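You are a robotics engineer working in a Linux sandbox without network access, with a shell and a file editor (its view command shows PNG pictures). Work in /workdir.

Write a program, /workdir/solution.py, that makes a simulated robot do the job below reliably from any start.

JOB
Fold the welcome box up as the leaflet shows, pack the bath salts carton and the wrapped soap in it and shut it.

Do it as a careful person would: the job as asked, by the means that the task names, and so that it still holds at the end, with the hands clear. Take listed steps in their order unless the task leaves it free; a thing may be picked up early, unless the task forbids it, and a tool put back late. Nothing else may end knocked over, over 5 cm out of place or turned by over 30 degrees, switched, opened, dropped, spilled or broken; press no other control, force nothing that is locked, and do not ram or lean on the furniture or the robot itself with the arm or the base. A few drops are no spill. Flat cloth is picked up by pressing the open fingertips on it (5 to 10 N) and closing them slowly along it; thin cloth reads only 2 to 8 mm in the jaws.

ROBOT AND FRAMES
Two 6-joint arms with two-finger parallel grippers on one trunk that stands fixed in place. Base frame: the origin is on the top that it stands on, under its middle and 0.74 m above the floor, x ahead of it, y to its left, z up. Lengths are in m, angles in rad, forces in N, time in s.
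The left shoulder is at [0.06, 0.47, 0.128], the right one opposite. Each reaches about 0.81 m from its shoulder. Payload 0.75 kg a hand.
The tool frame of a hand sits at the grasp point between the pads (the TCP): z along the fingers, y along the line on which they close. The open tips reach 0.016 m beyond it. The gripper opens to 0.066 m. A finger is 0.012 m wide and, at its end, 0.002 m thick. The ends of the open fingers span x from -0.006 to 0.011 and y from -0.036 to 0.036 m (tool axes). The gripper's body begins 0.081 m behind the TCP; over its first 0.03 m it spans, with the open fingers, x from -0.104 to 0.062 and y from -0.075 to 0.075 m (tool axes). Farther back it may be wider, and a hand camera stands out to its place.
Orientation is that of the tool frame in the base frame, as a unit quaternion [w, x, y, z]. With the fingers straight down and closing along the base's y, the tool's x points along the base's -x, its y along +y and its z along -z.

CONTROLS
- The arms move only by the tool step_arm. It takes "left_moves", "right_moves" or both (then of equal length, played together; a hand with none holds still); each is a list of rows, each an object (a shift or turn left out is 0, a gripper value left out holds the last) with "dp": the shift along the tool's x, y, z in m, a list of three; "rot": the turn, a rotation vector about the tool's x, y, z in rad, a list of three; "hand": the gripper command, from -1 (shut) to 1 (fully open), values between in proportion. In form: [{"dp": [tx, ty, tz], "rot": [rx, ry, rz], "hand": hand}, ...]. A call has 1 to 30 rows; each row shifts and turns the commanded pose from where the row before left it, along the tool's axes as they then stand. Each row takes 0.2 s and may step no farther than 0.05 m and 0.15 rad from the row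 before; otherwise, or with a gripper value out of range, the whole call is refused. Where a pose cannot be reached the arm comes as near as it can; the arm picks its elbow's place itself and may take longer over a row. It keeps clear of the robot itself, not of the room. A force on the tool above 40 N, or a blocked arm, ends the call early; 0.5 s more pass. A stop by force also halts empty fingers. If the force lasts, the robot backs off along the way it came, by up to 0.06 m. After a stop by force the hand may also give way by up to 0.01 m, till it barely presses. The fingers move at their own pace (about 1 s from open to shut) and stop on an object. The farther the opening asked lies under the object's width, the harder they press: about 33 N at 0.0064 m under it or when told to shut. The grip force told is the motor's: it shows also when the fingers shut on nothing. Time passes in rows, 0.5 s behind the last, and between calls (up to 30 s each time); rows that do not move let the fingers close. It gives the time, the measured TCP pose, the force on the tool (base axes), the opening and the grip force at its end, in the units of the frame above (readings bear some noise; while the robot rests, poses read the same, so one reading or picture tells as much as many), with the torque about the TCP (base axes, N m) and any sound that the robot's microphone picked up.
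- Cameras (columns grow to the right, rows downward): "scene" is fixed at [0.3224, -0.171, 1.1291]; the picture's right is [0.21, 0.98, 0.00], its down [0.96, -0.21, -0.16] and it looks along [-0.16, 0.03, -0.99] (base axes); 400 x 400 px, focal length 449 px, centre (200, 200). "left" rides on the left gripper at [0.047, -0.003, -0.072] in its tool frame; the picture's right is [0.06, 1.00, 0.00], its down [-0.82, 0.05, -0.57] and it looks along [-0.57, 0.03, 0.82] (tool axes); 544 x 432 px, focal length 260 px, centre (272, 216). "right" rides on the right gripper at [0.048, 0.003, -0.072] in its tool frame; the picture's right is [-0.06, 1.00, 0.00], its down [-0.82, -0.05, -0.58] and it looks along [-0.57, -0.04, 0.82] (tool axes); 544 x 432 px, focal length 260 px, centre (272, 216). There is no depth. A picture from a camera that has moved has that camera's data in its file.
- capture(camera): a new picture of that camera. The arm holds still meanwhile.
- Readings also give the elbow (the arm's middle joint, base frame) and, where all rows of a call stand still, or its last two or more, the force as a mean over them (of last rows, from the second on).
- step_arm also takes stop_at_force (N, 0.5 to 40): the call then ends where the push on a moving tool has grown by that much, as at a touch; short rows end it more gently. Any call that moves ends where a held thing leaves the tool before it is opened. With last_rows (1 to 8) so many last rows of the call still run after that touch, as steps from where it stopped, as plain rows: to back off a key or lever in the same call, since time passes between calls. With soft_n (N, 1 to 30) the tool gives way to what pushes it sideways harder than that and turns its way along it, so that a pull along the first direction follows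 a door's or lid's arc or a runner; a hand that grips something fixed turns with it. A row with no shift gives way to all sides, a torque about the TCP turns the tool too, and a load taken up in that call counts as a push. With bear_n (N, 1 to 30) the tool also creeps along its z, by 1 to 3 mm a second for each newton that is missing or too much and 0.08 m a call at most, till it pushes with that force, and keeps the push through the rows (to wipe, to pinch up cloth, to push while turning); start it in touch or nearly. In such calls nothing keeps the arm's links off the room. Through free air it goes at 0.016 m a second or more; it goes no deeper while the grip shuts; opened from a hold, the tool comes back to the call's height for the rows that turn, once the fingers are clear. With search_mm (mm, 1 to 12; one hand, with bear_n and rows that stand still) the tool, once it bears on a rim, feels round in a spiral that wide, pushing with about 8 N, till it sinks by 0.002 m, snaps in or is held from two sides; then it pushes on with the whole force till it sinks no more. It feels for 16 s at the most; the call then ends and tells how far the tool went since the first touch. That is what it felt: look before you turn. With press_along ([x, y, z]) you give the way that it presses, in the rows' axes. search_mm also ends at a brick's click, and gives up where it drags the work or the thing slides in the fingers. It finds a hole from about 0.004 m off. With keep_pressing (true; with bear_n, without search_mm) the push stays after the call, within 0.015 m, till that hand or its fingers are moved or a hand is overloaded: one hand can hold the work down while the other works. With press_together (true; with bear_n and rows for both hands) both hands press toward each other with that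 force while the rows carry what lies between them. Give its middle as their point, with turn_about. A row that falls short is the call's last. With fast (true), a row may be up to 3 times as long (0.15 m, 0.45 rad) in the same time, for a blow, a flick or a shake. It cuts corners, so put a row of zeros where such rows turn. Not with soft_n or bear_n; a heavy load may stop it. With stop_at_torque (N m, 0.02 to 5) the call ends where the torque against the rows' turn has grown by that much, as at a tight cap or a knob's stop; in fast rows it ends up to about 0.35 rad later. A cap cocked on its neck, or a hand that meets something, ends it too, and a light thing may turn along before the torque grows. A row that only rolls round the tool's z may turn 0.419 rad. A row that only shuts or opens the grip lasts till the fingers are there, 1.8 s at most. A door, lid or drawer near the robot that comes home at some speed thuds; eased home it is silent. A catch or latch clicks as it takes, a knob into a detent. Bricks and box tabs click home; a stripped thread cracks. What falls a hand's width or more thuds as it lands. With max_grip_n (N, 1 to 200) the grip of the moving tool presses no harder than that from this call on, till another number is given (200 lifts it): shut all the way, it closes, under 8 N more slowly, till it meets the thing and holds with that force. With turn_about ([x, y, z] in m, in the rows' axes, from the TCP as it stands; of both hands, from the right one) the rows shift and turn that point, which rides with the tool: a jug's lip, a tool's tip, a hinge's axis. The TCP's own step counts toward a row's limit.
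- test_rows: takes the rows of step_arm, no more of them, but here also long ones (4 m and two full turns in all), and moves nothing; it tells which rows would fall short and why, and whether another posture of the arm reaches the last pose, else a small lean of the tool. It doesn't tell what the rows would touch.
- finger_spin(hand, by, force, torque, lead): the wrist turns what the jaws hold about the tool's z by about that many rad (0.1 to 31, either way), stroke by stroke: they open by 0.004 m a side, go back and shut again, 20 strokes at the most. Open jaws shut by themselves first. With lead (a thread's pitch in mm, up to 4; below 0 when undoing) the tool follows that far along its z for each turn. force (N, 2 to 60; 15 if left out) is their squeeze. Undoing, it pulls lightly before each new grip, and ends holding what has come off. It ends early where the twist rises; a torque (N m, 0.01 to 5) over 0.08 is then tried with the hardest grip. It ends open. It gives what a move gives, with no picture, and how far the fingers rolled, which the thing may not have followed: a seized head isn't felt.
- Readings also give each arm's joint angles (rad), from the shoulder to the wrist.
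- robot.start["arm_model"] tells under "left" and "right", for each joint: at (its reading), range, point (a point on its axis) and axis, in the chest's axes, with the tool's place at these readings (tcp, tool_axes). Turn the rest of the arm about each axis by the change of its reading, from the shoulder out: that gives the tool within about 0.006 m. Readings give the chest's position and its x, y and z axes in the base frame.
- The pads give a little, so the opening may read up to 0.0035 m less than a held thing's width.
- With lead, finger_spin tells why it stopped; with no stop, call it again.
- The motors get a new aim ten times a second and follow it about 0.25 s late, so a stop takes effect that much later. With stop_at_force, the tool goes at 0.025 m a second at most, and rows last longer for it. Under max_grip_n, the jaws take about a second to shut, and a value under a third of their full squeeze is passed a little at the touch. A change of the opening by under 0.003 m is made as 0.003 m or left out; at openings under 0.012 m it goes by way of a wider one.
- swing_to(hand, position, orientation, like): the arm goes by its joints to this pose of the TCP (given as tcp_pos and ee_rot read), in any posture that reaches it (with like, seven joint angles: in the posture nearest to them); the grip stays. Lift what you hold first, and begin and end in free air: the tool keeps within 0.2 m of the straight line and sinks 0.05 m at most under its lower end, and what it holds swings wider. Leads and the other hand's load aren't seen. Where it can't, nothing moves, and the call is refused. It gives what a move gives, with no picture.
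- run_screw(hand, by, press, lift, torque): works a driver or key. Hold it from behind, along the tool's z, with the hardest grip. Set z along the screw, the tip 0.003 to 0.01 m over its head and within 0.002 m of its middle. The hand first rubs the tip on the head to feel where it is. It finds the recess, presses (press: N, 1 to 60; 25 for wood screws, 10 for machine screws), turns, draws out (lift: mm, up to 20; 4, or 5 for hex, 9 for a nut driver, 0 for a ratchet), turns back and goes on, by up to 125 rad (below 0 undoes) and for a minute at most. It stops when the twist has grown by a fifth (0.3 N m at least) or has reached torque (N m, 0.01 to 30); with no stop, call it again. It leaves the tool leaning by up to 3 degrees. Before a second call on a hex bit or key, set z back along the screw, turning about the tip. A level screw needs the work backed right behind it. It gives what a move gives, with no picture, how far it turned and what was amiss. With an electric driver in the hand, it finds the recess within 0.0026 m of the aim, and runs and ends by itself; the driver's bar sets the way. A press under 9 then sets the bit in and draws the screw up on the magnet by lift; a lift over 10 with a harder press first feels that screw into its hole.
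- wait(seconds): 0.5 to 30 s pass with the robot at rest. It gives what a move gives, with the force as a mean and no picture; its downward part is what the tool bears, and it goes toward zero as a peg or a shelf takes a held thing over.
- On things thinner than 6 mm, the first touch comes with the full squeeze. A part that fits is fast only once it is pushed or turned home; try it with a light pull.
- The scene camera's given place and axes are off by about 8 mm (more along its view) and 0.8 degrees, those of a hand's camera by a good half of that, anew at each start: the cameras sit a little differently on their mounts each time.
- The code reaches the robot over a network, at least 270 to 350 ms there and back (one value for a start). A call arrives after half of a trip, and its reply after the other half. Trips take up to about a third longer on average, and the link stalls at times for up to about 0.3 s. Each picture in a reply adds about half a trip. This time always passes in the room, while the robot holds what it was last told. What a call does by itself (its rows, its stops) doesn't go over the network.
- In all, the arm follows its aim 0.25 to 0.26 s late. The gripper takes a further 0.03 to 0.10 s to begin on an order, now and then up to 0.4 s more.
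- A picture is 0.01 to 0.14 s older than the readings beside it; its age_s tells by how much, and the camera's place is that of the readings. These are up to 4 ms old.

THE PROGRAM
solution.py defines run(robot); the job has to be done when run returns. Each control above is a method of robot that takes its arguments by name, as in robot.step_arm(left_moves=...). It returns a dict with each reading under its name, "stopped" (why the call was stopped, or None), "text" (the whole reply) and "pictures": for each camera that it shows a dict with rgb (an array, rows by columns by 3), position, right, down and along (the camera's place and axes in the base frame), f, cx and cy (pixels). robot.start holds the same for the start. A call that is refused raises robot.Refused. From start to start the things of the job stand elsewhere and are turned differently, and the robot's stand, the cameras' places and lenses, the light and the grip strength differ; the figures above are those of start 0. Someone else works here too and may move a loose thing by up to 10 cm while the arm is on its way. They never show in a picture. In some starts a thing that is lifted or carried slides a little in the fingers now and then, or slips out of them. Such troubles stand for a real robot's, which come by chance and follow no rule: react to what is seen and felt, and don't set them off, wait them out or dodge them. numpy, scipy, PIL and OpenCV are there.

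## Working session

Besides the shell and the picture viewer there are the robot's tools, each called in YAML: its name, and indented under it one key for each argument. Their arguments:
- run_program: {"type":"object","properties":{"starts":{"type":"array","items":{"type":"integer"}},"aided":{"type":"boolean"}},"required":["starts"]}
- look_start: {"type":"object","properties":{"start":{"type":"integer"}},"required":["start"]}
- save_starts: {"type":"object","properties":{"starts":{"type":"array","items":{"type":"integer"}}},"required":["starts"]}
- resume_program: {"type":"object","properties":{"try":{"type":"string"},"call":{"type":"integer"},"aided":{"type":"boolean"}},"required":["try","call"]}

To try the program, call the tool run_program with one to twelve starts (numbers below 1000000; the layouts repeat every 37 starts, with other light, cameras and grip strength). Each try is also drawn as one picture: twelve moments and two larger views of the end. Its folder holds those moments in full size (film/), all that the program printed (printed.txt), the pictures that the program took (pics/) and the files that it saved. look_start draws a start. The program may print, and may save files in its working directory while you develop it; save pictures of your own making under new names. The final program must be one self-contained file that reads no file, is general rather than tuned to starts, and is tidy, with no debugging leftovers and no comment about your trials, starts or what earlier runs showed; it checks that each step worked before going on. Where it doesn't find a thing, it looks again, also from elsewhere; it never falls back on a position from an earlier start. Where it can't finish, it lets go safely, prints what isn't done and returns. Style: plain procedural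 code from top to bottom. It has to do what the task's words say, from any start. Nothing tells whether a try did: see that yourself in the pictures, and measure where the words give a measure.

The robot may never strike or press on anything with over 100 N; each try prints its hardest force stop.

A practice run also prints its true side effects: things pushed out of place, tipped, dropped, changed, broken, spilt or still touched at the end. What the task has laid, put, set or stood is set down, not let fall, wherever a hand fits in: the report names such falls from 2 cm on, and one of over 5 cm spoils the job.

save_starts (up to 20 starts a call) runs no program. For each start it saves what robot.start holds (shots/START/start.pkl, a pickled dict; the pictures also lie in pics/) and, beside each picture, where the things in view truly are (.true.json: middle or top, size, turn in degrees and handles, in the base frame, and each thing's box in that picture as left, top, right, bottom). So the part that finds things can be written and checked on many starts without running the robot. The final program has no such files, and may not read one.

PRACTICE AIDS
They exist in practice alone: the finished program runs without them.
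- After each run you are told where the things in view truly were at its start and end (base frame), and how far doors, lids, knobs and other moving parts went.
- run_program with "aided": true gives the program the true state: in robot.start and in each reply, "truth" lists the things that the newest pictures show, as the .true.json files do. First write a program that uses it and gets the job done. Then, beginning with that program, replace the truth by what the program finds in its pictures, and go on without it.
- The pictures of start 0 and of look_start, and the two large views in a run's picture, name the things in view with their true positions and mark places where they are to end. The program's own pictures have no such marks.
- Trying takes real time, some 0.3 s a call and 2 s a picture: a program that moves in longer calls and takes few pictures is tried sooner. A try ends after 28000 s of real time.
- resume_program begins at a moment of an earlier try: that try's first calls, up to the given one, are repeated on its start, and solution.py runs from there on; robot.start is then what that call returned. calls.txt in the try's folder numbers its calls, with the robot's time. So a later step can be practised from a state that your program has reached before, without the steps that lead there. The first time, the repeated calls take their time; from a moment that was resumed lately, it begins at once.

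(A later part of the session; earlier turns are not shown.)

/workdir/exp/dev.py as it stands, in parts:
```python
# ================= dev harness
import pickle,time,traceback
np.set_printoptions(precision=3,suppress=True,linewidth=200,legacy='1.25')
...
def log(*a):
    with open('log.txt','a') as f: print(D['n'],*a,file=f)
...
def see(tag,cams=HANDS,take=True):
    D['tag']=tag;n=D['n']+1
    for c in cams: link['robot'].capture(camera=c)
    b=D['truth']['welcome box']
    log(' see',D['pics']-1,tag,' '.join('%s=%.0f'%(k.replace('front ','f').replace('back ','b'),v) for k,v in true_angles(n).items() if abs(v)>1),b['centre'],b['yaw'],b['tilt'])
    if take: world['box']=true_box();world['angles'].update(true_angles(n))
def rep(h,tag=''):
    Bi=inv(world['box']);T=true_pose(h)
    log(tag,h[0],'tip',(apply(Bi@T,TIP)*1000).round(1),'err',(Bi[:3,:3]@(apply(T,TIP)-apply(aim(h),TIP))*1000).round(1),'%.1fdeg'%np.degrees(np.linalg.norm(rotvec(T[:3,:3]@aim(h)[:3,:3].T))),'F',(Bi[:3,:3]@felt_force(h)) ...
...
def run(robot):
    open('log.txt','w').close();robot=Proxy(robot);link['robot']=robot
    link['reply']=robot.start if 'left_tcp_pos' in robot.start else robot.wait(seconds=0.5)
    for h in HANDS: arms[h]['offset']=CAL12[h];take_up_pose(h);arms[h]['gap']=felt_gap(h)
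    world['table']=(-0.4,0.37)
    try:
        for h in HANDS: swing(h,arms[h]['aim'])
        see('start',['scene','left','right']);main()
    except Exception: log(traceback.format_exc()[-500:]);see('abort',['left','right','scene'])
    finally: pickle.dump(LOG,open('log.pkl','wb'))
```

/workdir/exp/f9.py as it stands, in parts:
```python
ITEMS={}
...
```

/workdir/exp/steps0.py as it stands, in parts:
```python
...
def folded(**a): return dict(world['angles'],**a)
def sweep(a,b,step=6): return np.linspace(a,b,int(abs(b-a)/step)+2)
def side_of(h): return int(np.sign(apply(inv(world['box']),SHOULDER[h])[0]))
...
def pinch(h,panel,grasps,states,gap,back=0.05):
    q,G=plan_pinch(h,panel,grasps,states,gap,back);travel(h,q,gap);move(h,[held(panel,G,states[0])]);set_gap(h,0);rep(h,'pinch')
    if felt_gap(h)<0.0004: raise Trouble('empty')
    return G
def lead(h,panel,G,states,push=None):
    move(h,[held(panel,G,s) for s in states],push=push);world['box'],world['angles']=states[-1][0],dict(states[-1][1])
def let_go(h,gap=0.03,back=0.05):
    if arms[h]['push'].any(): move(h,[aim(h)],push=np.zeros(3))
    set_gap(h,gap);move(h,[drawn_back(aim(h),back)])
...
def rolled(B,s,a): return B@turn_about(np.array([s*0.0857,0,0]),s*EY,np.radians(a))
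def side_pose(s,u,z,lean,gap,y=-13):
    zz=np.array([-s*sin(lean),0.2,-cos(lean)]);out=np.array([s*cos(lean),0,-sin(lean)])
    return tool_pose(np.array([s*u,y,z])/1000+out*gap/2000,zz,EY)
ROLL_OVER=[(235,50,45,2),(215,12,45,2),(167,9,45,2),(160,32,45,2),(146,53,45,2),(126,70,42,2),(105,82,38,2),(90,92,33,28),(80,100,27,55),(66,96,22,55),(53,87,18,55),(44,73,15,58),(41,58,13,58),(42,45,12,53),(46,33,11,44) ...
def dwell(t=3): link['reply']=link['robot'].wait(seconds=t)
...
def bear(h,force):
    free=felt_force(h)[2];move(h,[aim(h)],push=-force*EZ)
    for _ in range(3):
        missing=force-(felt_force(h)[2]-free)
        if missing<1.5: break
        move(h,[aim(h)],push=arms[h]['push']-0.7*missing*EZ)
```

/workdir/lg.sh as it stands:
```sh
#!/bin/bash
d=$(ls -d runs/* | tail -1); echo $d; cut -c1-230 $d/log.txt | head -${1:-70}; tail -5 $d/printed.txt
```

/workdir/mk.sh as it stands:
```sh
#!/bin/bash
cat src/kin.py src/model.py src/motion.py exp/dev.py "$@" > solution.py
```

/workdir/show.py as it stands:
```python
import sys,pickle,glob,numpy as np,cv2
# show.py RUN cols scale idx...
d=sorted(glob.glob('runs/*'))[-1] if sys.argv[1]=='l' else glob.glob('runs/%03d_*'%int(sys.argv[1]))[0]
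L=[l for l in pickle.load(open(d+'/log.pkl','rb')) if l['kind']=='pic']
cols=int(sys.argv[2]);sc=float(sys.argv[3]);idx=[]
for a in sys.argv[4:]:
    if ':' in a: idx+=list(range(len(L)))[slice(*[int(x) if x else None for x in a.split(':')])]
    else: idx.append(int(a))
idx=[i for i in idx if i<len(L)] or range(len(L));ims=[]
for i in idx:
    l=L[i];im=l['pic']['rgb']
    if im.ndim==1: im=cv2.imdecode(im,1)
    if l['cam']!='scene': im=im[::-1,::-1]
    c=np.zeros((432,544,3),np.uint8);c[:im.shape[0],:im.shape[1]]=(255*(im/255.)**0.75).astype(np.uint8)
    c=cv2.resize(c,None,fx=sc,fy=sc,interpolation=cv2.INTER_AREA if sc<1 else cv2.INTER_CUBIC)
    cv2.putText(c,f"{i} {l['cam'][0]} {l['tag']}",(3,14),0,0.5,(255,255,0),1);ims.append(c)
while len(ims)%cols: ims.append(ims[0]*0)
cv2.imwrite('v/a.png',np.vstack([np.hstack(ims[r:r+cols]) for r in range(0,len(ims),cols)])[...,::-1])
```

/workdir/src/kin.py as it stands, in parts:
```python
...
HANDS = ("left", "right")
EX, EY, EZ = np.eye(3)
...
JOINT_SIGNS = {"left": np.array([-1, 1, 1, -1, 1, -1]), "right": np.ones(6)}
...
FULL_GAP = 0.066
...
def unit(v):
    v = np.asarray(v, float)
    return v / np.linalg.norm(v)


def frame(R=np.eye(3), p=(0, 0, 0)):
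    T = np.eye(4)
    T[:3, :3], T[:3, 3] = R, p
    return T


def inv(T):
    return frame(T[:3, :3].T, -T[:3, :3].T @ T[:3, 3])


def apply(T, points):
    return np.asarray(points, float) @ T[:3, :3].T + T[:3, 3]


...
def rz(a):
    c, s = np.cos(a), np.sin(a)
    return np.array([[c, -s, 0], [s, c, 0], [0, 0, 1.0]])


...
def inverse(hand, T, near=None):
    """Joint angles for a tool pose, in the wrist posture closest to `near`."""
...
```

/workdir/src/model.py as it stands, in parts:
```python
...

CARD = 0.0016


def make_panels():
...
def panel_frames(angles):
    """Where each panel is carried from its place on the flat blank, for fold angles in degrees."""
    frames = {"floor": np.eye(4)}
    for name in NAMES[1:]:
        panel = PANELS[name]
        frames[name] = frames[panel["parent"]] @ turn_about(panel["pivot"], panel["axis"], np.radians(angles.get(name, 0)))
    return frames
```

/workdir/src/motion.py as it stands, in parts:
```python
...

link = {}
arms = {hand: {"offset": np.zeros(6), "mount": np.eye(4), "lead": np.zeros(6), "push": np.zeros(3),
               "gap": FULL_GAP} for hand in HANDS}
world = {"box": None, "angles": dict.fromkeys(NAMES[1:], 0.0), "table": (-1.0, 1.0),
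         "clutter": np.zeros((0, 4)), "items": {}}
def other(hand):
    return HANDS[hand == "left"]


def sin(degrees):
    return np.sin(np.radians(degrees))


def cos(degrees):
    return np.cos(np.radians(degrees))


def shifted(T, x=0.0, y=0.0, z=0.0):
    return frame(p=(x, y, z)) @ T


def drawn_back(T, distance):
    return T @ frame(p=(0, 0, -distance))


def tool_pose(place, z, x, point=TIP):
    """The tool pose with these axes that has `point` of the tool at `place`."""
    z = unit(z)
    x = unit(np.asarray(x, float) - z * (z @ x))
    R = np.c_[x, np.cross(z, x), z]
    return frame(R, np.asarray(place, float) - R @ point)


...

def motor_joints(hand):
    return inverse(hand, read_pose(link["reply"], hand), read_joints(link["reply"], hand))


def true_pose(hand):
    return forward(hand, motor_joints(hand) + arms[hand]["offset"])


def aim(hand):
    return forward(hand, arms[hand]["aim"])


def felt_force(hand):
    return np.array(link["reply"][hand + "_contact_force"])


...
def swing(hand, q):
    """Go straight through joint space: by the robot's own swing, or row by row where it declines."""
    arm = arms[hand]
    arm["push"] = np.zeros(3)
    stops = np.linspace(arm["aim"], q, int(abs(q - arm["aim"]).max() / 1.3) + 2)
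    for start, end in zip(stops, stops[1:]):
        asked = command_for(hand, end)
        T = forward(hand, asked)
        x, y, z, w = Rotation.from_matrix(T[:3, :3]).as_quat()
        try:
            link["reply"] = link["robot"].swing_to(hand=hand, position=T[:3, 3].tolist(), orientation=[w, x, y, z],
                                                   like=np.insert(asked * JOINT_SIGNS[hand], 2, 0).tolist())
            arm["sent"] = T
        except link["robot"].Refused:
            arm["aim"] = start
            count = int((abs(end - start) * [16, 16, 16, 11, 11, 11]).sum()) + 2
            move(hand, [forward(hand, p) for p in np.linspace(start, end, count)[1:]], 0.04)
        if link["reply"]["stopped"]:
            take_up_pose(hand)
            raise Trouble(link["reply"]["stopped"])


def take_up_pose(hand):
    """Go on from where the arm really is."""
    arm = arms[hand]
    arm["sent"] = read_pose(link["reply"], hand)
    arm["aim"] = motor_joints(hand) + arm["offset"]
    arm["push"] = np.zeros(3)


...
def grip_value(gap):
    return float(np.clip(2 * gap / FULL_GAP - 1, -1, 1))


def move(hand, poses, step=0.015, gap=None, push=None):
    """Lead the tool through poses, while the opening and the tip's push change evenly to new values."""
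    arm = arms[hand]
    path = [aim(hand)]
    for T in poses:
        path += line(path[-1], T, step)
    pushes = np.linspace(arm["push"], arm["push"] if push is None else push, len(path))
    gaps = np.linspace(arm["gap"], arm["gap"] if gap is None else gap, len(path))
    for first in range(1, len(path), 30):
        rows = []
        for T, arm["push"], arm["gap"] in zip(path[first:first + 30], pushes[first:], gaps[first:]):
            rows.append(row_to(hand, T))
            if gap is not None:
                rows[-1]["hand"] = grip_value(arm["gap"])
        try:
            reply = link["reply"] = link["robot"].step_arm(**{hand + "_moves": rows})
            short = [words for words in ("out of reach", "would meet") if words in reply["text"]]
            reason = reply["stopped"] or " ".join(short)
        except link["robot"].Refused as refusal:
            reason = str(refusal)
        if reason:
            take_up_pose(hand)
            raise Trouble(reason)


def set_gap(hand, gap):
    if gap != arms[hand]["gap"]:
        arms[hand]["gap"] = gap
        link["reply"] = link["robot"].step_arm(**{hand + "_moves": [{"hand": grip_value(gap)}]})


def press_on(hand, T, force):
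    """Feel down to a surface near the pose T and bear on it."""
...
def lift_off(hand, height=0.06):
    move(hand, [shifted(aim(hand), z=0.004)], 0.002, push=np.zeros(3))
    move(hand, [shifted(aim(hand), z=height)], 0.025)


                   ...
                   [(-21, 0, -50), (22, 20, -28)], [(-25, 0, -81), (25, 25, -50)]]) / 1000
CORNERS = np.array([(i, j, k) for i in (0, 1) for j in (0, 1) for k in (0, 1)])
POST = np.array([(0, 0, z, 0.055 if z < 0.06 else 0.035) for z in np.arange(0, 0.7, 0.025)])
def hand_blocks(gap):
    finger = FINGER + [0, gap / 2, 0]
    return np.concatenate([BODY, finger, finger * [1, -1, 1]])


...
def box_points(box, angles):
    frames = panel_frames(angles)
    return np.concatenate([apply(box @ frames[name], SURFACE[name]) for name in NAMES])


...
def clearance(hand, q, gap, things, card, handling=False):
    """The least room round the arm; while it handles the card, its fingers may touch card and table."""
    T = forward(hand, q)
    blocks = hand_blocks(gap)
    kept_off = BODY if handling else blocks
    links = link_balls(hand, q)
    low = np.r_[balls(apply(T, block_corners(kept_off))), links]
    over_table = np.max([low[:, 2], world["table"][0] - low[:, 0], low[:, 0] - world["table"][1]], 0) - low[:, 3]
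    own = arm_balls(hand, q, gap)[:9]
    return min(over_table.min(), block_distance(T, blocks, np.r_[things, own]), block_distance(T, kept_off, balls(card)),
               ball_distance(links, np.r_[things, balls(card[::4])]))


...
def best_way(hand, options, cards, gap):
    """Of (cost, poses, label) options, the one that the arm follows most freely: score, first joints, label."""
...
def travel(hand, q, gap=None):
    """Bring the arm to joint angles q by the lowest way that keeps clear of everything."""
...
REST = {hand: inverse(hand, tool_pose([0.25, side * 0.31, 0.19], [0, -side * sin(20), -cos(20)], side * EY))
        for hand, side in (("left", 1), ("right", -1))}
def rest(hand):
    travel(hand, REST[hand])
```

View /workdir/v/a.png

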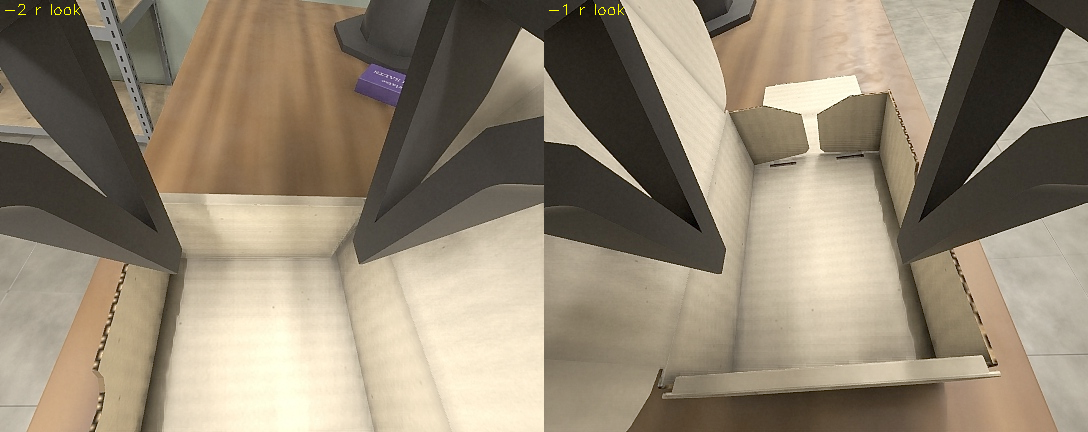

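```bash
cd /workdir
python3 - <<'E'
s=open('src/motion.py').read()
s=s.replace('link = {}\n','link = {"clicks": 0}\n')
s=s.replace('''def motor_joints(hand):''','''def act(control, **arguments):
    reply = link["reply"] = getattr(link["robot"], control)(**arguments)
    link["clicks"] += reply["text"].count("click")
    return reply


def motor_joints(hand):''')
s=s.replace('''            link["reply"] = link["robot"].swing_to(hand=hand, position=T[:3, 3].tolist(), orientation=[w, x, y, z],
                                                   like=np.insert(asked * JOINT_SIGNS[hand], 2, 0).tolist())
''','''            act("swing_to", hand=hand, position=T[:3, 3].tolist(), orientation=[w, x, y, z],
                like=np.insert(asked * JOINT_SIGNS[hand], 2, 0).tolist())
''')
s=s.replace('''reply = link["reply"] = link["robot"].step_arm(**{hand + "_moves": rows})''','''reply = act("step_arm", **{hand + "_moves": rows})''')
s=s.replace('''        link["reply"] = link["robot"].step_arm(**{hand + "_moves": [{"hand": grip_value(gap)}]})
''','''        for _ in range(3):
            if not act("step_arm", **{hand + "_moves": [{"hand": grip_value(gap)}]})["stopped"]:
                return
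            take_up_pose(hand)
''')
open('src/motion.py','w').write(s)
s=open('src/model.py').read()
s=s.replace('CARD = 0.0016\n','CARD = 0.0016\nITEMS = {"bath salts carton": np.array([0.085, 0.05, 0.017]), "wrapped soap": np.array([0.075, 0.048, 0.018])}\n')
open('src/model.py','w').write(s)
E
python3 - <<'E'
import json,glob
S=set()
for f in glob.glob('/workdir/shots/*/pics/*.true.json'):
    for t in json.load(open(f))['things']:
        if 'size' in t: S.add((t['name'],tuple(t['size'])))
print(S)
E
cat > exp/steps1.py <<'E'
def roll_over(g,h,panel,G,watch=False):
    s=side_of(g);B=world['box'];sn='+-'[s<0]
    St=[(rolled(B,-s,a),folded()) for a in (0,5,10,15)]
    lead(h,panel,G,St);rep(h,'rolled')
    P=[B@side_pose(s,*r) for r in ROLL_OVER]
    sc,q,_=best_way(g,[(0,P[:6],0)],[box_points(*St[0])],0.03);log('side',sc,q)
    travel(g,q,0.002);move(g,P[1:3]);lead(h,panel,G,St[::-1]);rep(h,'unrolled');see('under',[h],False)
    for k in range(3,len(P)):
        for n in range(3):
            try: move(g,[P[k]],0.008,gap=ROLL_OVER[k][3]/1000 if k>6 else None);break
            except Trouble as e:
                if 'left the tool' not in str(e): raise
        if watch and k>=12 and k%2==0: rep(g,str(k));see('k%d'%k,[g],False)
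    T=B@side_pose(s,83.3,22,0,0);move(g,[T])
    for gp in (0.008,0.0045): set_gap(g,gp);rep(g,'shut');see('shut',[g],False)
    move(g,[shifted(T,z=-0.014)],0.002);rep(g,'down');see('down',[g],False)
    move(g,[true_pose(g)]);set_gap(g,0.04);see('opened',[g],False);move(g,[drawn_back(aim(g),0.07)])
    set_gap(g,0.0);press_on(g,B@side_pose(s,83.3,59,0,0,y=0),8);c=link['clicks']
    for _ in range(6):
        move(g,[aim(g)],push=arms[g]['push']-3*EZ);rep(g,'press')
        if link['clicks']>=c+2: break
    lift_off(g);let_go(h,0.04,0.07);set_gap(g,FULL_GAP);see('side done')
def second_wall(g):
    h=other(g);s=side_of(g);B=world['box'];panel='outer'+'+-'[s>0]
    St=[(rolled(B,-s,a),folded()) for a in (0,5,10,15)]
    T=B@side_pose(-s,83.3,28,0,0,y=0);G=inv(B)@T
    sc,q,_=best_way(h,[(0,[drawn_back(T,0.06)]+[b@G for b,a in St],0)],[box_points(*t) for t in St[:1]+St],0.04);log('holder',sc,q)
    travel(h,q,0.04);move(h,[T]);set_gap(h,0);rep(h,'pinch');bear(h,7)
    roll_over(g,h,'floor',G,True)
def true_item(n):
    t=D['truth'][n];return frame(rz(np.radians(t['yaw'])),t['centre'])
E
cat > exp/f10.py <<'E'
def main():
    second_wall('left')
    for a in HANDS: travel(a,REST[a],FULL_GAP)
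    see('tray',['scene','left','right'])
E
./mk.sh exp/steps0.py exp/steps1.py exp/f10.py
```

```text
{('guest shampoo miniature', (0.024, 0.024, 0.055)), ('welcome box', (0.171, 0.112, 0.002)), ('welcome box inside', (0.132, 0.086)), ('leaflet', (0.42, 0.193, 0.265)), ('wrapped soap', (0.075, 0.048, 0.018)), ('bath salts carton', (0.085, 0.05, 0.017))}
```

resume_program:
  try: "046_start12"
  call: 289
  aided: true

```text
start 12: the program ran to its end; ended at 544 s after 87 calls; force stops 0; side effects: none; picture: runs/047_start12/film.png
truly, at the start (base frame, m): welcome box middle [0.215, 0.034, 0.001], turned 98.0 degrees; bath salts carton middle [0.115, -0.314, 0.009], turned -32.0 degrees; welcome box inside top [0.212, 0.034, 0.002], turned 98.0 degrees; wrapped soap middle [0.015, -0.176, 0.009], turned -127.0 degrees; welcome box left inner wall middle [0.24, -0.14, 0.001], turned to 0.0 degrees (shut 90.0, open 0.0); welcome box left wall top middle [0.236, -0.11, 0.001], turned to 0.0 degrees (shut 90.0, open 0.0); welcome box left outer wall middle [0.231, -0.079, 0.001], turned to -0.0 degrees (shut 90.0, open 0.0); welcome box right inner wall middle [0.191, 0.208, 0.001], turned to 0.0 degrees (shut 90.0, open 0.0); welcome box left front ear middle [0.313, -0.061, 0.001], turned to -0.0 degrees (shut 90.0, open 0.0); welcome box right front ear middle [0.283, 0.153, 0.001], turned to -0.0 degrees (shut 90.0, open 0.0); welcome box left back ear middle [0.148, -0.084, 0.001], turned to 0.0 degrees (shut 90.0, open 0.0); welcome box right wall top middle [0.195, 0.178, 0.001], turned to 0.0 degrees (shut 90.0, open 0.0)
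truly, at the end (base frame, m): welcome box middle [0.276, 0.002, 0.001], turned 93.0 degrees; bath salts carton middle [0.115, -0.314, 0.009], turned -32.0 degrees; welcome box inside top [0.272, 0.002, 0.002], turned 93.0 degrees; wrapped soap middle [0.015, -0.176, 0.009], turned -127.0 degrees; welcome box left lid wing middle [0.207, -0.1, 0.112], turned to -0.4 degrees (shut 90.0, open 0.0); welcome box right lid wing middle [0.203, 0.097, 0.114], turned to 11.7 degrees (shut 90.0, open 0.0); welcome box right wall top middle [0.272, 0.086, 0.058], turned to 94.7 degrees (shut 90.0, open 0.0); welcome box left wall top middle [0.28, -0.082, 0.058], turned to 92.0 degrees (shut 90.0, open 0.0); welcome box right outer wall middle [0.272, 0.088, 0.03], turned to 89.5 degrees (shut 90.0, open 0.0); welcome box right back ear middle [0.24, 0.084, 0.028], turned to 89.5 degrees (shut 90.0, open 0.0); welcome box right inner wall middle [0.272, 0.083, 0.03], turned to 84.5 degrees (shut 90.0, open 0.0); welcome box left outer wall middle [0.28, -0.084, 0.03], turned to 89.6 degrees (shut 90.0, open 0.0); welcome box left back ear middle [0.248, -0.083, 0.028], turned to 89.5 degrees (shut 90.0, open 0.0); welcome box right front ear middle [0.304, 0.087, 0.028], turned to 89.5 degrees (shut 90.0, open 0.0); welcome box left inner wall middle [0.28, -0.079, 0.03], turned to 88.5 degrees (shut 90.0, open 0.0); welcome box left front ear middle [0.311, -0.08, 0.028], turned to 89.5 degrees (shut 90.0, open 0.0)
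truly, parts that move: welcome box left inner wall turns from 90 (shut) to 0 (open) degrees: 0 at the start, 0 to 102.7 on the way, 88.5 at the end; welcome box left wall top turns from 90 (shut) to 0 (open) degrees: 0 at the start, 0 to 97 on the way, 92 at the end; welcome box left outer wall turns from 90 (shut) to 0 (open) degrees: -0 at the start, -0 to 90.4 on the way, 89.6 at the end; welcome box right inner wall turns from 90 (shut) to 0 (open) degrees: 0 at the start, -0.1 to 96.2 on the way, 84.5 at the end; welcome box left front ear turns from 90 (shut) to 0 (open) degrees: -0 at the start, -0 to 89.9 on the way, 89.5 at the end; welcome box right front ear turns from 90 (shut) to 0 (open) degrees: -0 at the start, -0 to 90 on the way, 89.5 at the end; welcome box left back ear turns from 90 (shut) to 0 (open) degrees: 0 at the start, 0 to 89.9 on the way, 89.5 at the end; welcome box right wall top turns from 90 (shut) to 0 (open) degrees: 0 at the start, 0 to 101.1 on the way, 94.7 at the end
```

```bash
cd /workdir && ./lg.sh 50
```

```text
runs/047_start12
5  see 2 start front=89 back=87 lid=-17 fear+=83 bear+=83 wing+=12 fear-=90 bear-=90 outer-=90 rim-=95 inner-=84 [0.274, -0.001, 0.001] 93.0 0
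5 holder 0.9709551735996039 [0.955 0.455 1.364 0.156 1.448 0.874]
12 pinch r tip [-83.2   0.9  26.9] err [ 0.1  0.9 -1.1] 0.2deg F [ 2. -2.  6.] gap 5.3 30.2
15 rolled r tip [-84.4   0.9  27.3] err [-1.1  0.9 -0.7] 0.5deg F [ 4. -3.  5.] gap 5.3 30.3
15 side 0.9851671562402367 [-0.321  0.033  2.398 -1.063  0.963  0.464]
19 unrolled r tip [-85.4   1.2  26.8] err [-2.1  1.2 -1.2] 0.5deg F [-6.  3. 14.] gap 5.3 29.9
20  see 3 under front=89 back=87 fear+=83 bear+=83 outer+=23 rim+=8 inner+=8 fear-=90 bear-=90 outer-=90 rim-=95 inner-=85 [0.274, -0.003, 0.001] 92.0 0
30 12 l tip [ 70.9 -14.7  51.7] err [ 1.7 -1.7  0.2] 0.2deg F [4. 2. 1.] gap 58.0 0.1
31  see 4 k12 front=89 back=87 fear+=90 bear+=90 wing+=12 outer+=90 rim+=80 inner+=12 fear-=90 outer-=90 rim-=95 inner-=85 [0.274, -0.003, 0.001] 93.0 0
33 14 l tip [ 67.  -14.1  29.7] err [-0.6 -1.1  0.9] 0.5deg F [1. 2. 1.] gap 44.4 0.2
34  see 5 k14 front=89 back=87 fear+=89 bear+=89 outer+=89 rim+=101 inner+=24 fear-=90 outer-=90 rim-=95 inner-=85 [0.275, -0.003, 0.001] 93.0 0
36 16 l tip [ 79.2 -12.9  22.2] err [-2.8  0.1  1.5] 0.5deg F [ 1.  3. -0.] gap 15.6 16.9
37  see 6 k16 front=89 back=87 fear+=90 bear+=89 wing+=12 outer+=89 rim+=100 inner+=64 outer-=90 rim-=95 inner-=85 [0.274, -0.002, 0.001] 93.0 0
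39   ! ['stopped in row 1 (left hand): the held thing left the tool; the commanded pose is now the measured one']
40 shut l tip [ 83.4 -14.1  23. ] err [0. 0. 0.] 0.0deg F [-0. -0. -0.] gap 7.8 0.2
41  see 7 shut front=88 back=87 fear+=90 bear+=90 wing+=12 outer+=90 rim+=84 inner+=96 outer-=90 rim-=95 inner-=85 [0.275, -0.002, 0.001] 93.0 0
42 shut l tip [ 84.  -14.4  23. ] err [ 0.5 -0.3  0. ] 0.3deg F [ 2.  1. -0.] gap 6.2 6.1
43  see 8 shut front=88 back=87 fear+=90 bear+=90 wing+=12 outer+=90 rim+=85 inner+=95 outer-=90 rim-=95 inner-=85 [0.275, -0.002, 0.001] 93.0 0
44   ! ['heard: click, click']
44 down l tip [ 82.  -16.1  19.9] err [-1.3 -3.1 11.9] 1.0deg F [ 4.  0. 10.] gap 6.2 7.3
45  see 9 down front=88 back=88 fear+=90 bear+=90 wing+=12 outer+=90 rim+=88 inner+=93 outer-=90 rim-=95 inner-=85 [0.276, -0.004, 0.001] 93.0 0
48  see 10 opened front=88 back=88 fear+=90 bear+=90 wing+=12 outer+=90 rim+=88 inner+=93 outer-=90 rim-=95 inner-=85 [0.277, -0.003, 0.001] 92.0 0
66 press l tip [80.4 -0.2 59.1] err [-2.9 -0.2  8.1] 1.4deg F [ 1.  1. 12.] gap 0.0 22.5
67 press l tip [79.7 -0.4 58.4] err [-3.6 -0.4  7.4] 1.5deg F [-0. -1. 16.] gap 0.0 22.5
68 press l tip [80.2 -0.4 58.1] err [-3.1 -0.4  7.1] 1.4deg F [ 1.  2. 18.] gap 0.0 23.0
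69 press l tip [80.2 -0.3 57.6] err [-3.1 -0.3  6.6] 1.4deg F [-1. -2. 23.] gap 0.0 23.0
70 press l tip [80.8 -0.2 57.6] err [-2.5 -0.2  6.6] 1.4deg F [ 0.  1. 26.] gap 0.0 23.4
71 press l tip [80.8 -0.2 57.6] err [-2.5 -0.2  6.6] 1.4deg F [ 0.  0. 30.] gap 0.0 23.1
73   FORCE left [1.5, -5.4, -12.5]
79  see 12 side done lid=-16 fear+=90 bear+=90 wing+=12 outer+=90 rim+=95 inner+=84 bear-=90 outer-=90 rim-=92 inner-=88 [0.276, 0.002, 0.001] 93.0 0
87  see 15 tray fear+=90 bear+=90 wing+=12 outer+=90 rim+=95 inner+=84 fear-=90 bear-=90 outer-=90 rim-=92 inner-=88 [0.276, 0.002, 0.001] 93.0 0
```

```bash
cd /workdir
cat >> exp/steps1.py <<'E'
def pack(name,x):
    B=world['box'];I=world['items'].pop(name);size=ITEMS[name];best=(-np.inf,None,None);card=[box_points(B,folded())]
    for h in HANDS:
        opts=[]
        for turn in (90,-90):
            goal=B@frame(rz(np.radians(turn)),[x,0.004,CARD+size[2]/2])
            for lean in (8,16,24):
                for f in (1,-1):
                    G=tool_pose([0,0,0.0045-size[2]/2],[sin(lean)*np.sign(turn),0,-cos(lean)],f*EX)
                    opts.append((lean*0.004,[shifted(I@G,z=0.05),I@G,shifted(I@G,z=0.1),shifted(goal@G,z=0.1),goal@G],(h,G,goal,turn,lean,f)))
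        w=best_way(h,opts,card,FULL_GAP)
        if w[0]>best[0]: best=w
    sc,q,(h,G,goal,*lab)=best;log('pack',h,sc,lab)
    travel(h,q,FULL_GAP);move(h,[I@G]);f0=felt_force(h);set_gap(h,size[1]-0.004);rep(h,'grip');move(h,[shifted(I@G,z=0.11)]);rep(h,'lifted')
    swing(h,inverse(h,shifted(goal@G,z=0.1),arms[h]['aim']));see('over',[h]);move(h,[shifted(goal@G,z=0.01)]);move(h,[goal@G],0.003);rep(h,'down')
    set_gap(h,size[1]+0.007);move(h,[shifted(goal@G,z=0.09)]);see('packed',[h]);log(apply(inv(B),true_item(name)[:3,3]));rest(h)
def hold_wall(h,y=-0.025,lean=30):
    s=side_of(h);B=world['box'];T=B@tool_pose([s*0.0833,y,0.032],[0,sin(lean),-cos(lean)],EY)
    sc,q,_=best_way(h,[(0,[drawn_back(T,0.06),T],0)],[box_points(B,folded())],0.04);log('holder',sc,q)
    travel(h,q,0.04);move(h,[T]);set_gap(h,0);rep(h,'pinch');bear(h,6)
def wing(g,top=148):
    s=side_of(g);e='wing'+'+-'[s<0];B=world['box'];t0=world['angles']['tuck'];l0=world['angles']['lid']
    St=[(B,folded(**{e:a,'tuck':t0-35*(a>115),'lid':np.interp(a,[20,90],[l0,-8])})) for a in [*sweep(world['angles'][e],top,10)]]
    Bk=[(B,folded(**{e:a,'tuck':t0-35*(a>115),'lid':-8})) for a in sweep(top-10,90,10)]
    G=pinch(g,e,[(abs(al-30)*0.01,s*0.11,0.192,-90-s*al) for al in range(10,50,10)],St+Bk,0.04)
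    lead(g,e,G,St);dwell(2);see('max',[g],False);rep(g);lead(g,e,G,Bk);let_go(g);see('set',[g])
def tuck(g,top=125):
    s=side_of(g);B=world['box'];l0=world['angles']['lid']
    St=[(B,folded(tuck=a,lid=np.interp(a,[0,top],[l0,-25]))) for a in sweep(world['angles']['tuck'],top,10)]
    Bk=[(B,folded(tuck=a,lid=np.interp(a,[75,top],[15,-25]))) for a in sweep(top-10,75,10)]
    G=pinch(g,'tuck',[(abs(al-40)*0.01,s*0.015,0.257,-90-s*al) for al in range(20,60,10)],St+Bk,0.04)
    lead(g,'tuck',G,St);dwell(2);see('max',[g],False);rep(g);lead(g,'tuck',G,Bk);let_go(g);see('set',[g])
def wedge(s,L,t,a,b,f,side=10,extra=0):
    F=panel_frames(folded(lid=L,tuck=t));P1=apply(F['lid'],[0,0.2226-a,0]);P2=apply(F['tuck'],[0,0.2226+b,0])
    u=unit(P1-P2);P2=P2-extra*u;z=np.cross(u,EX);z=z*cos(side)-s*EX*sin(side)
    return world['box']@tool_pose((P1+P2)/2,z,f*EX),np.linalg.norm(P1-P2)
E
cat > exp/f11.py <<'E'
def main():
    world['items']={n:true_item(n) for n in ITEMS};world['angles'].update({'front':89,'back':87,'lid':-16,'wing+':12})
    pack('wrapped soap',0.034);pack('bath salts carton',-0.034);log('PACKED')
    hold_wall('right');wing('left');let_go('right',0.04,0.07);rest('right')
    hold_wall('left');wing('right');log('WINGS');tuck('right');let_go('left',0.04,0.07)
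    see('creased',['scene','left','right'])
E
./mk.sh exp/steps0.py exp/steps1.py exp/f11.py
```

```text
(no output)
```

resume_program:
  try: "047_start12"
  call: 376
  aided: true

```text
start 12: the program ran to its end; ended at 579 s after 25 calls; force stops 0; side effects: none; picture: runs/048_start12/film.png
truly, at the start (base frame, m): welcome box middle [0.215, 0.034, 0.001], turned 98.0 degrees; bath salts carton middle [0.115, -0.314, 0.009], turned -32.0 degrees; welcome box inside top [0.212, 0.034, 0.002], turned 98.0 degrees; wrapped soap middle [0.015, -0.176, 0.009], turned -127.0 degrees; welcome box left inner wall middle [0.24, -0.14, 0.001], turned to 0.0 degrees (shut 90.0, open 0.0); welcome box left wall top middle [0.236, -0.11, 0.001], turned to 0.0 degrees (shut 90.0, open 0.0); welcome box left outer wall middle [0.231, -0.079, 0.001], turned to -0.0 degrees (shut 90.0, open 0.0); welcome box right inner wall middle [0.191, 0.208, 0.001], turned to 0.0 degrees (shut 90.0, open 0.0); welcome box left front ear middle [0.313, -0.061, 0.001], turned to -0.0 degrees (shut 90.0, open 0.0); welcome box right front ear middle [0.283, 0.153, 0.001], turned to -0.0 degrees (shut 90.0, open 0.0); welcome box left back ear middle [0.148, -0.084, 0.001], turned to 0.0 degrees (shut 90.0, open 0.0); welcome box right wall top middle [0.195, 0.178, 0.001], turned to 0.0 degrees (shut 90.0, open 0.0)
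truly, at the end (base frame, m): welcome box middle [0.701, -0.151, -0.659], turned 50.0 degrees; bath salts carton middle [0.115, -0.314, 0.009], turned -32.0 degrees; welcome box inside top [0.703, -0.153, -0.657], turned 50.0 degrees; wrapped soap middle [0.273, 0.034, 0.009], turned -177.0 degrees; guest shampoo miniature middle [-0.14, -0.35, 0.028], turned -9.0 degrees
truly, parts that move: welcome box left inner wall turns from 90 (shut) to 0 (open) degrees: 0 at the start, 0 to 88.5 on the way, 88.5 at the end; welcome box left wall top turns from 90 (shut) to 0 (open) degrees: 0 at the start, 0 to 97 on the way, 92 at the end; welcome box left outer wall turns from 90 (shut) to 0 (open) degrees: -0 at the start, -0 to 90.4 on the way, 89.6 at the end; welcome box right inner wall turns from 90 (shut) to 0 (open) degrees: 0 at the start, -0.1 to 96.2 on the way, 84.5 at the end; welcome box left front ear turns from 90 (shut) to 0 (open) degrees: -0 at the start, -0 to 90 on the way, 89.5 at the end; welcome box right front ear turns from 90 (shut) to 0 (open) degrees: -0 at the start, -0 to 90 on the way, 89.5 at the end; welcome box left back ear turns from 90 (shut) to 0 (open) degrees: 0 at the start, 0 to 90 on the way, 89.5 at the end; welcome box right wall top turns from 90 (shut) to 0 (open) degrees: 0 at the start, 0 to 101.1 on the way, 94.7 at the end
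```

```bash
cd /workdir && cat > lg.sh <<'E'
#!/bin/bash
d=$(ls -d runs/* | tail -1); echo $d; sed -E 's/ (fear|bear|outer|rim|inner)[+-]=(8[4-9]|9[0-6])//g' $d/log.txt | cut -c1-200 | head -${1:-70}; tail -5 $d/printed.txt
E
./lg.sh 60
```

```text
runs/048_start12
5  see 2 start wing+=12 [0.276, 0.002, 0.001] 93.0 0
5 pack right 0.6265634215650824 [90, 8, 1]
11 grip r tip [-163.7  271.4    3.9] err [ 0.4  1.4 -0.6] 0.5deg F [ 0. -1.  4.] gap 47.4 14.8
12 lifted r tip [-165.1  269.8  113.3] err [-1.  -0.2 -1.2] 0.3deg F [ 1.  0. -2.] gap 47.4 14.6
15  see 3 over  [0.7, -0.151, -0.659] 50.0 137
17 down r tip [-132.8  447.3    5.7] err [ 0.4 -1.9 -0.4] 0.1deg F [1. 0. 2.] gap 47.4 14.9
20  see 4 packed  [0.701, -0.151, -0.659] 50.0 136
20 [0.032 0.001 0.009]
22 all last):
  File "solution.py", line 571, in run
    see('start',['scene','left','right']);main()
                                          ~~~~^^
  File "solution.py", line 751, in main
    pack('wrapped soap',0.034);pack('bath salts carton',-0.034);log('PACKED')
                               ~~~~^^^^^^^^^^^^^^^^^^^^^^^^^^^^
  File "solution.py", line 725, in pack
    sc,q,(h,G,goal,*lab)=best;log('pack',h,sc,lab)
         ^^^^^^^^^^^^^^^
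TypeError: cannot unpack non-iterable NoneType object

25  see 7 abort  [0.701, -0.151, -0.659] 50.0 136
```

```bash
cd /workdir && python3 - <<'E'
s=open('src/motion.py').read()
s=s.replace('''"gap": FULL_GAP} for hand''','''"gap": FULL_GAP, "loaded": False} for hand''')
s=s.replace('''CORNERS = np.array(''','''LOAD = np.array([[(-55, -27, -10), (55, 27, 32)]]) / 1000
CORNERS = np.array(''')
s=s.replace('''    blocks = hand_blocks(gap)
    kept_off''','''    blocks = np.r_[hand_blocks(gap), LOAD] if arms[hand]["loaded"] else hand_blocks(gap)
    kept_off''')
open('src/motion.py','w').write(s)
s=open('exp/steps1.py').read()
s=s.replace("    swing(h,inverse(h,shifted(goal@G,z=0.1),arms[h]['aim']));","    arms[h]['loaded']=True;travel(h,inverse(h,shifted(goal@G,z=0.1),arms[h]['aim']));arms[h]['loaded']=False;")
open('exp/steps1.py','w').write(s)
E
./mk.sh exp/steps0.py exp/steps1.py exp/f11.py
```

```text
(no output)
```

resume_program:
  try: "047_start12"
  call: 376
  aided: true

```text
start 12: the program ran to its end; ended at 562 s after 15 calls; force stops 0; side effects: none; picture: runs/049_start12/film.png
truly, at the start (base frame, m): welcome box middle [0.215, 0.034, 0.001], turned 98.0 degrees; bath salts carton middle [0.115, -0.314, 0.009], turned -32.0 degrees; welcome box inside top [0.212, 0.034, 0.002], turned 98.0 degrees; wrapped soap middle [0.015, -0.176, 0.009], turned -127.0 degrees; welcome box left inner wall middle [0.24, -0.14, 0.001], turned to 0.0 degrees (shut 90.0, open 0.0); welcome box left wall top middle [0.236, -0.11, 0.001], turned to 0.0 degrees (shut 90.0, open 0.0); welcome box left outer wall middle [0.231, -0.079, 0.001], turned to -0.0 degrees (shut 90.0, open 0.0); welcome box right inner wall middle [0.191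, 0.208, 0.001], turned to 0.0 degrees (shut 90.0, open 0.0); welcome box left front ear middle [0.313, -0.061, 0.001], turned to -0.0 degrees (shut 90.0, open 0.0); welcome box right front ear middle [0.283, 0.153, 0.001], turned to -0.0 degrees (shut 90.0, open 0.0); welcome box left back ear middle [0.148, -0.084, 0.001], turned to 0.0 degrees (shut 90.0, open 0.0); welcome box right wall top middle [0.195, 0.178, 0.001], turned to 0.0 degrees (shut 90.0, open 0.0)
truly, at the end (base frame, m): welcome box middle [0.276, 0.002, 0.001], turned 93.0 degrees; bath salts carton middle [0.115, -0.314, 0.009], turned -32.0 degrees; welcome box inside top [0.272, 0.002, 0.002], turned 93.0 degrees; wrapped soap middle [0.016, -0.176, 0.009], turned -127.0 degrees; welcome box left lid wing middle [0.207, -0.1, 0.112], turned to -0.4 degrees (shut 90.0, open 0.0); welcome box right lid wing middle [0.203, 0.097, 0.114], turned to 11.7 degrees (shut 90.0, open 0.0); welcome box tuck flap middle [0.181, -0.002, 0.188], turned to 0.0 degrees (shut 90.0, open 0.0); welcome box lid middle [0.204, -0.001, 0.111], turned to -15.5 degrees (shut 90.0, open 0.0); welcome box left back ear middle [0.248, -0.083, 0.028], turned to 89.5 degrees (shut 90.0, open 0.0); welcome box right wall top middle [0.272, 0.086, 0.058], turned to 94.7 degrees (shut 90.0, open 0.0); welcome box back wall middle [0.22, -0.001, 0.03], turned to 89.1 degrees (shut 90.0, open 0.0); welcome box right outer wall middle [0.272, 0.088, 0.03], turned to 89.5 degrees (shut 90.0, open 0.0); welcome box left wall top middle [0.28, -0.082, 0.058], turned to 92.0 degrees (shut 90.0, open 0.0); welcome box right inner wall middle [0.272, 0.083, 0.03], turned to 84.5 degrees (shut 90.0, open 0.0); welcome box left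 inner wall middle [0.28, -0.079, 0.03], turned to 88.5 degrees (shut 90.0, open 0.0); welcome box left front ear middle [0.311, -0.08, 0.028], turned to 89.5 degrees (shut 90.0, open 0.0)
truly, parts that move: welcome box left inner wall turns from 90 (shut) to 0 (open) degrees: 0 at the start, 0 to 88.5 on the way, 88.5 at the end; welcome box left wall top turns from 90 (shut) to 0 (open) degrees: 0 at the start, 0 to 92 on the way, 92 at the end; welcome box left outer wall turns from 90 (shut) to 0 (open) degrees: -0 at the start, -0 to 89.6 on the way, 89.6 at the end; welcome box right inner wall turns from 90 (shut) to 0 (open) degrees: 0 at the start, 0 to 84.5 on the way, 84.5 at the end; welcome box left front ear turns from 90 (shut) to 0 (open) degrees: -0 at the start, -0 to 89.5 on the way, 89.5 at the end; welcome box right front ear turns from 90 (shut) to 0 (open) degrees: -0 at the start, -0 to 89.5 on the way, 89.5 at the end; welcome box left back ear turns from 90 (shut) to 0 (open) degrees: 0 at the start, 0 to 89.5 on the way, 89.5 at the end; welcome box right wall top turns from 90 (shut) to 0 (open) degrees: 0 at the start, 0 to 94.7 on the way, 94.7 at the end
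```

```bash
cd /workdir && ./lg.sh 60
```

```text
runs/049_start12
5  see 2 start wing+=12 [0.276, 0.002, 0.001] 93.0 0
5 pack right 0.6265827150110709 [90, 8, 1]
11 grip r tip [-164.   271.2    3.7] err [ 0.1  1.3 -0.8] 0.3deg F [-1.  0.  4.] gap 47.4 14.9
12   ! ['heard: thud', 'stopped in row 8 (right hand): the held thing left the tool; the commanded pose is now the measured one']
12 ^^^
  File "solution.py", line 727, in pack
    travel(h,q,FULL_GAP);move(h,[I@G]);f0=felt_force(h);set_gap(h,size[1]-0.004);rep(h,'grip');move(h,[shifted(I@G,z=0.11)]);rep(h,'lifted')
                                                                                               ~~~~^^^^^^^^^^^^^^^^^^^^^^^^^
  File "solution.py", line 348, in move
    raise Trouble(reason)
<run_path>.Trouble: stopped in row 8 (right hand): the held thing left the tool; the commanded pose is now the measured one

15  see 5 abort back=89 lid=-16 wing+=12 [0.276, 0.002, 0.001] 93.0 0
```

```bash
cd /workdir && cat > exp/f11.py <<'E'
def main():
    world['angles'].update({'front':89,'back':87,'lid':-16,'wing+':12})
    for n,x in (('wrapped soap',0.034),('bath salts carton',-0.034)):
        for k in range(3):
            world['items']={n:true_item(n) for n in ITEMS}
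            try: pack(n,x);break
            except Trouble as e:
                log(e)
                for h in HANDS: arms[h]['loaded']=False;travel(h,REST[h],FULL_GAP)
                see('again',['scene'])
    log('PACKED')
    hold_wall('right');wing('left');let_go('right',0.04,0.07);rest('right')
    hold_wall('left');wing('right');log('WINGS');tuck('right');let_go('left',0.04,0.07)
    see('creased',['scene','left','right'])
E
sed -i 's/log(traceback.format_exc()\[-500:\])/log([(f.name,f.lineno) for f in traceback.extract_tb(sys.exc_info()[2])],repr(sys.exc_info()[1]))/; s/^import pickle,time,traceback/import pickle,time,traceback,sys/' exp/dev.py
./mk.sh exp/steps0.py exp/steps1.py exp/f11.py
```

```text
(no output)
```

resume_program:
  try: "047_start12"
  call: 376
  aided: true

```text
start 12: the program ran to its end; ended at 727 s after 104 calls; force stops 0; side effects: none; picture: runs/050_start12/film.png
truly, at the start (base frame, m): welcome box middle [0.215, 0.034, 0.001], turned 98.0 degrees; bath salts carton middle [0.115, -0.314, 0.009], turned -32.0 degrees; welcome box inside top [0.212, 0.034, 0.002], turned 98.0 degrees; wrapped soap middle [0.015, -0.176, 0.009], turned -127.0 degrees; welcome box left inner wall middle [0.24, -0.14, 0.001], turned to 0.0 degrees (shut 90.0, open 0.0); welcome box left wall top middle [0.236, -0.11, 0.001], turned to 0.0 degrees (shut 90.0, open 0.0); welcome box left outer wall middle [0.231, -0.079, 0.001], turned to -0.0 degrees (shut 90.0, open 0.0); welcome box right inner wall middle [0.191, 0.208, 0.001], turned to 0.0 degrees (shut 90.0, open 0.0); welcome box left front ear middle [0.313, -0.061, 0.001], turned to -0.0 degrees (shut 90.0, open 0.0); welcome box right front ear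 middle [0.283, 0.153, 0.001], turned to -0.0 degrees (shut 90.0, open 0.0); welcome box left back ear middle [0.148, -0.084, 0.001], turned to 0.0 degrees (shut 90.0, open 0.0); welcome box right wall top middle [0.195, 0.178, 0.001], turned to 0.0 degrees (shut 90.0, open 0.0)
truly, at the end (base frame, m): welcome box middle [0.281, -0.006, 0.001], turned 92.0 degrees; bath salts carton middle [0.027, -0.35, 0.009], turned -29.0 degrees; welcome box inside top [0.277, -0.006, 0.002], turned 92.0 degrees; wrapped soap middle [0.276, 0.031, 0.011], turned -177.0 degrees; welcome box right wall top middle [0.278, 0.078, 0.058], turned to 95.1 degrees (shut 90.0, open 0.0); welcome box left lid wing middle [0.253, -0.089, 0.114], turned to 77.3 degrees (shut 90.0, open 0.0); welcome box right lid wing middle [0.247, 0.073, 0.114], turned to 84.1 degrees (shut 90.0, open 0.0); welcome box right outer wall middle [0.278, 0.08, 0.03], turned to 89.6 degrees (shut 90.0, open 0.0); welcome box right inner wall middle [0.278, 0.076, 0.03], turned to 85.4 degrees (shut 90.0, open 0.0); welcome box tuck flap middle [0.255, -0.007, 0.176], turned to 67.9 degrees (shut 90.0, open 0.0); welcome box front wall middle [0.338, -0.003, 0.029], turned to 89.1 degrees (shut 90.0, open 0.0); welcome box left wall top middle [0.285, -0.089, 0.058], turned to 91.5 degrees (shut 90.0, open 0.0); welcome box lid middle [0.228, -0.008, 0.113], turned to 2.1 degrees (shut 90.0, open 0.0); welcome box left front ear middle [0.316, -0.088, 0.028], turned to 89.5 degrees (shut 90.0, open 0.0); welcome box left inner wall middle [0.285, -0.087, 0.03], turned to 88.2 degrees (shut 90.0, open 0.0); welcome box back wall middle [0.226, -0.008, 0.03], turned to 90.6 degrees (shut 90.0, open 0.0)
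truly, parts that move: welcome box left inner wall turns from 90 (shut) to 0 (open) degrees: 0 at the start, 0 to 88.6 on the way, 88.2 at the end; welcome box left wall top turns from 90 (shut) to 0 (open) degrees: 0 at the start, 0 to 92 on the way, 91.5 at the end; welcome box left outer wall turns from 90 (shut) to 0 (open) degrees: -0 at the start, -0 to 90.4 on the way, 89.5 at the end; welcome box right inner wall turns from 90 (shut) to 0 (open) degrees: 0 at the start, 0 to 85.6 on the way, 85.4 at the end; welcome box left front ear turns from 90 (shut) to 0 (open) degrees: -0 at the start, -0 to 90 on the way, 89.5 at the end; welcome box right front ear turns from 90 (shut) to 0 (open) degrees: -0 at the start, -0 to 89.5 on the way, 89.5 at the end; welcome box left back ear turns from 90 (shut) to 0 (open) degrees: 0 at the start, 0 to 89.9 on the way, 89.5 at the end; welcome box right wall top turns from 90 (shut) to 0 (open) degrees: 0 at the start, 0 to 95.1 on the way, 95.1 at the end
```

```bash
cd /workdir && ./lg.sh 60
```

```text
runs/050_start12
5  see 2 start wing+=12 [0.276, 0.002, 0.001] 93.0 0
5 pack right 0.6265827150110709 [90, 8, 1]
11 grip r tip [-163.9  271.     3.8] err [ 0.2  1.  -0.7] 0.4deg F [ 1. -0.  7.] gap 47.4 14.8
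12 lifted r tip [-164.7  270.4  113.1] err [-0.6  0.4 -1.4] 0.6deg F [ 0.  0. -3.] gap 47.4 14.5
17  see 3 over front=89 back=89 lid=-16 wing+=12 [0.276, 0.002, 0.001] 93.0 0
19   FORCE right [0.9, 2.8, 13.3]
19 down r tip [33.8  2.7 10.8] err [-0.2 -1.3  4.7] 0.3deg F [ 3. -1. 13.] gap 47.4 14.2
22  see 4 packed front=89 back=89 lid=-16 wing+=12 [0.278, 0.006, 0.001] 94.0 0
22 [0.036 0.001 0.011]
24 pack right 0.8897967512153615 [90, 16, 1]
28 grip r tip [-307.4  185.1    4.3] err [ 0.5  0.2 -0.7] 0.2deg F [-0. -0.  1.] gap 46.0 0.0
29 lifted r tip [-308.6  185.4  114. ] err [-0.7  0.5 -1. ] 0.5deg F [ 0.  0. -1.] gap 46.0 0.0
34  see 5 over front=89 back=89 lid=-16 [0.278, 0.006, 0.001] 94.0 0
36 down r tip [-34.4   3.2   5.9] err [-0.4 -0.8 -0.2] 0.1deg F [ 1. -1.  2.] gap 46.0 0.1
39  see 6 packed front=89 back=89 lid=-15 [0.28, -0.002, 0.001] 92.0 0
39 [-0.338  0.275  0.009]
41 PACKED
41 holder 0.9605516926477603 [0.789 0.773 0.904 0.364 1.845 0.785]
46 pinch r tip [-81.4 -23.1  35.2] err [1.9 1.9 3.2] 0.6deg F [ 3. -3.  0.] gap 5.5 30.2
48 plan left wing+ 0.82 (0.11, 0.192, -110, -1) [-1.258 -0.213  1.965  0.114  1.006 -2.653]
54 pinch l tip [110.8  72.2 134.3] err [ 1.5 -0.3 -1.2] 0.3deg F [0. 0. 4.] gap 0.9 30.3
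57  see 7 max front=89 back=91 lid=-10 tuck=-25 wing+=147 [0.282, -0.002, 0.003] 92.0 1
57  l tip [ 53.2  50.4 140.2] err [ 3.2 -1.5  1.7] 1.0deg F [8. 2. 2.] gap 0.9 30.6
61  see 8 set front=89 back=91 lid=-12 tuck=-11 wing+=84 [0.282, -0.002, 0.001] 92.0 0
66 holder 0.5708214962117835 [-0.784  0.734  0.974 -0.384  1.792 -0.835]
70 pinch l tip [ 82.6 -23.7  35.7] err [-0.7  1.3  3.7] 0.7deg F [-3. -1. -0.] gap 5.5 30.4
71 plan right wing- 0.82 (-0.11, 0.192, -70, 1) [ 1.174 -0.236  1.99  -0.031  0.989  2.694]
76 pinch r tip [-110.    69.8  134.7] err [ 0.  -0.8 -0.5] 0.3deg F [ 0. -0.  2.] gap 0.9 29.7
80  see 9 max front=89 back=91 lid=-8 tuck=-25 wing+=84 wing-=146 [0.285, -0.004, 0.002] 92.0 1
80  r tip [-52.7  45.3 139.5] err [-2.8 -1.8  1.3] 1.0deg F [-7.  3.  1.] gap 0.9 30.3
84  see 10 set front=89 back=91 lid=-13 tuck=-12 wing+=84 wing-=84 [0.285, -0.003, 0.002] 92.0 0
84 WINGS
84 plan right tuck 0.1 (-0.015, 0.257, -40, 1) [ 1.263 -0.314  2.152  0.058  0.366  2.566]
91 pinch r tip [-13.3  90.7 198. ] err [1.7 0.7 1.2] 0.6deg F [-2.  1. -0.] gap 0.9 29.8
94  see 11 max front=89 back=87 lid=-14 tuck=119 wing+=84 wing-=78 [0.28, -0.006, 0.001] 92.0 0
94  r tip [-15.1  60.8 155.3] err [-0.1 -4.3  4. ] 0.9deg F [ 3. -2.  5.] gap 0.7 29.6
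98  see 12 set front=89 back=91 lid=2 tuck=68 wing+=84 wing-=77 [0.28, -0.006, 0.001] 92.0 0
104  see 15 creased front=89 back=91 lid=2 tuck=68 wing+=84 wing-=77 [0.281, -0.006, 0.001] 92.0 0
```

```bash
cd /workdir
python3 show.py l 3 0.8 4 7 8 11 12 13
```

```text
(no output)
```

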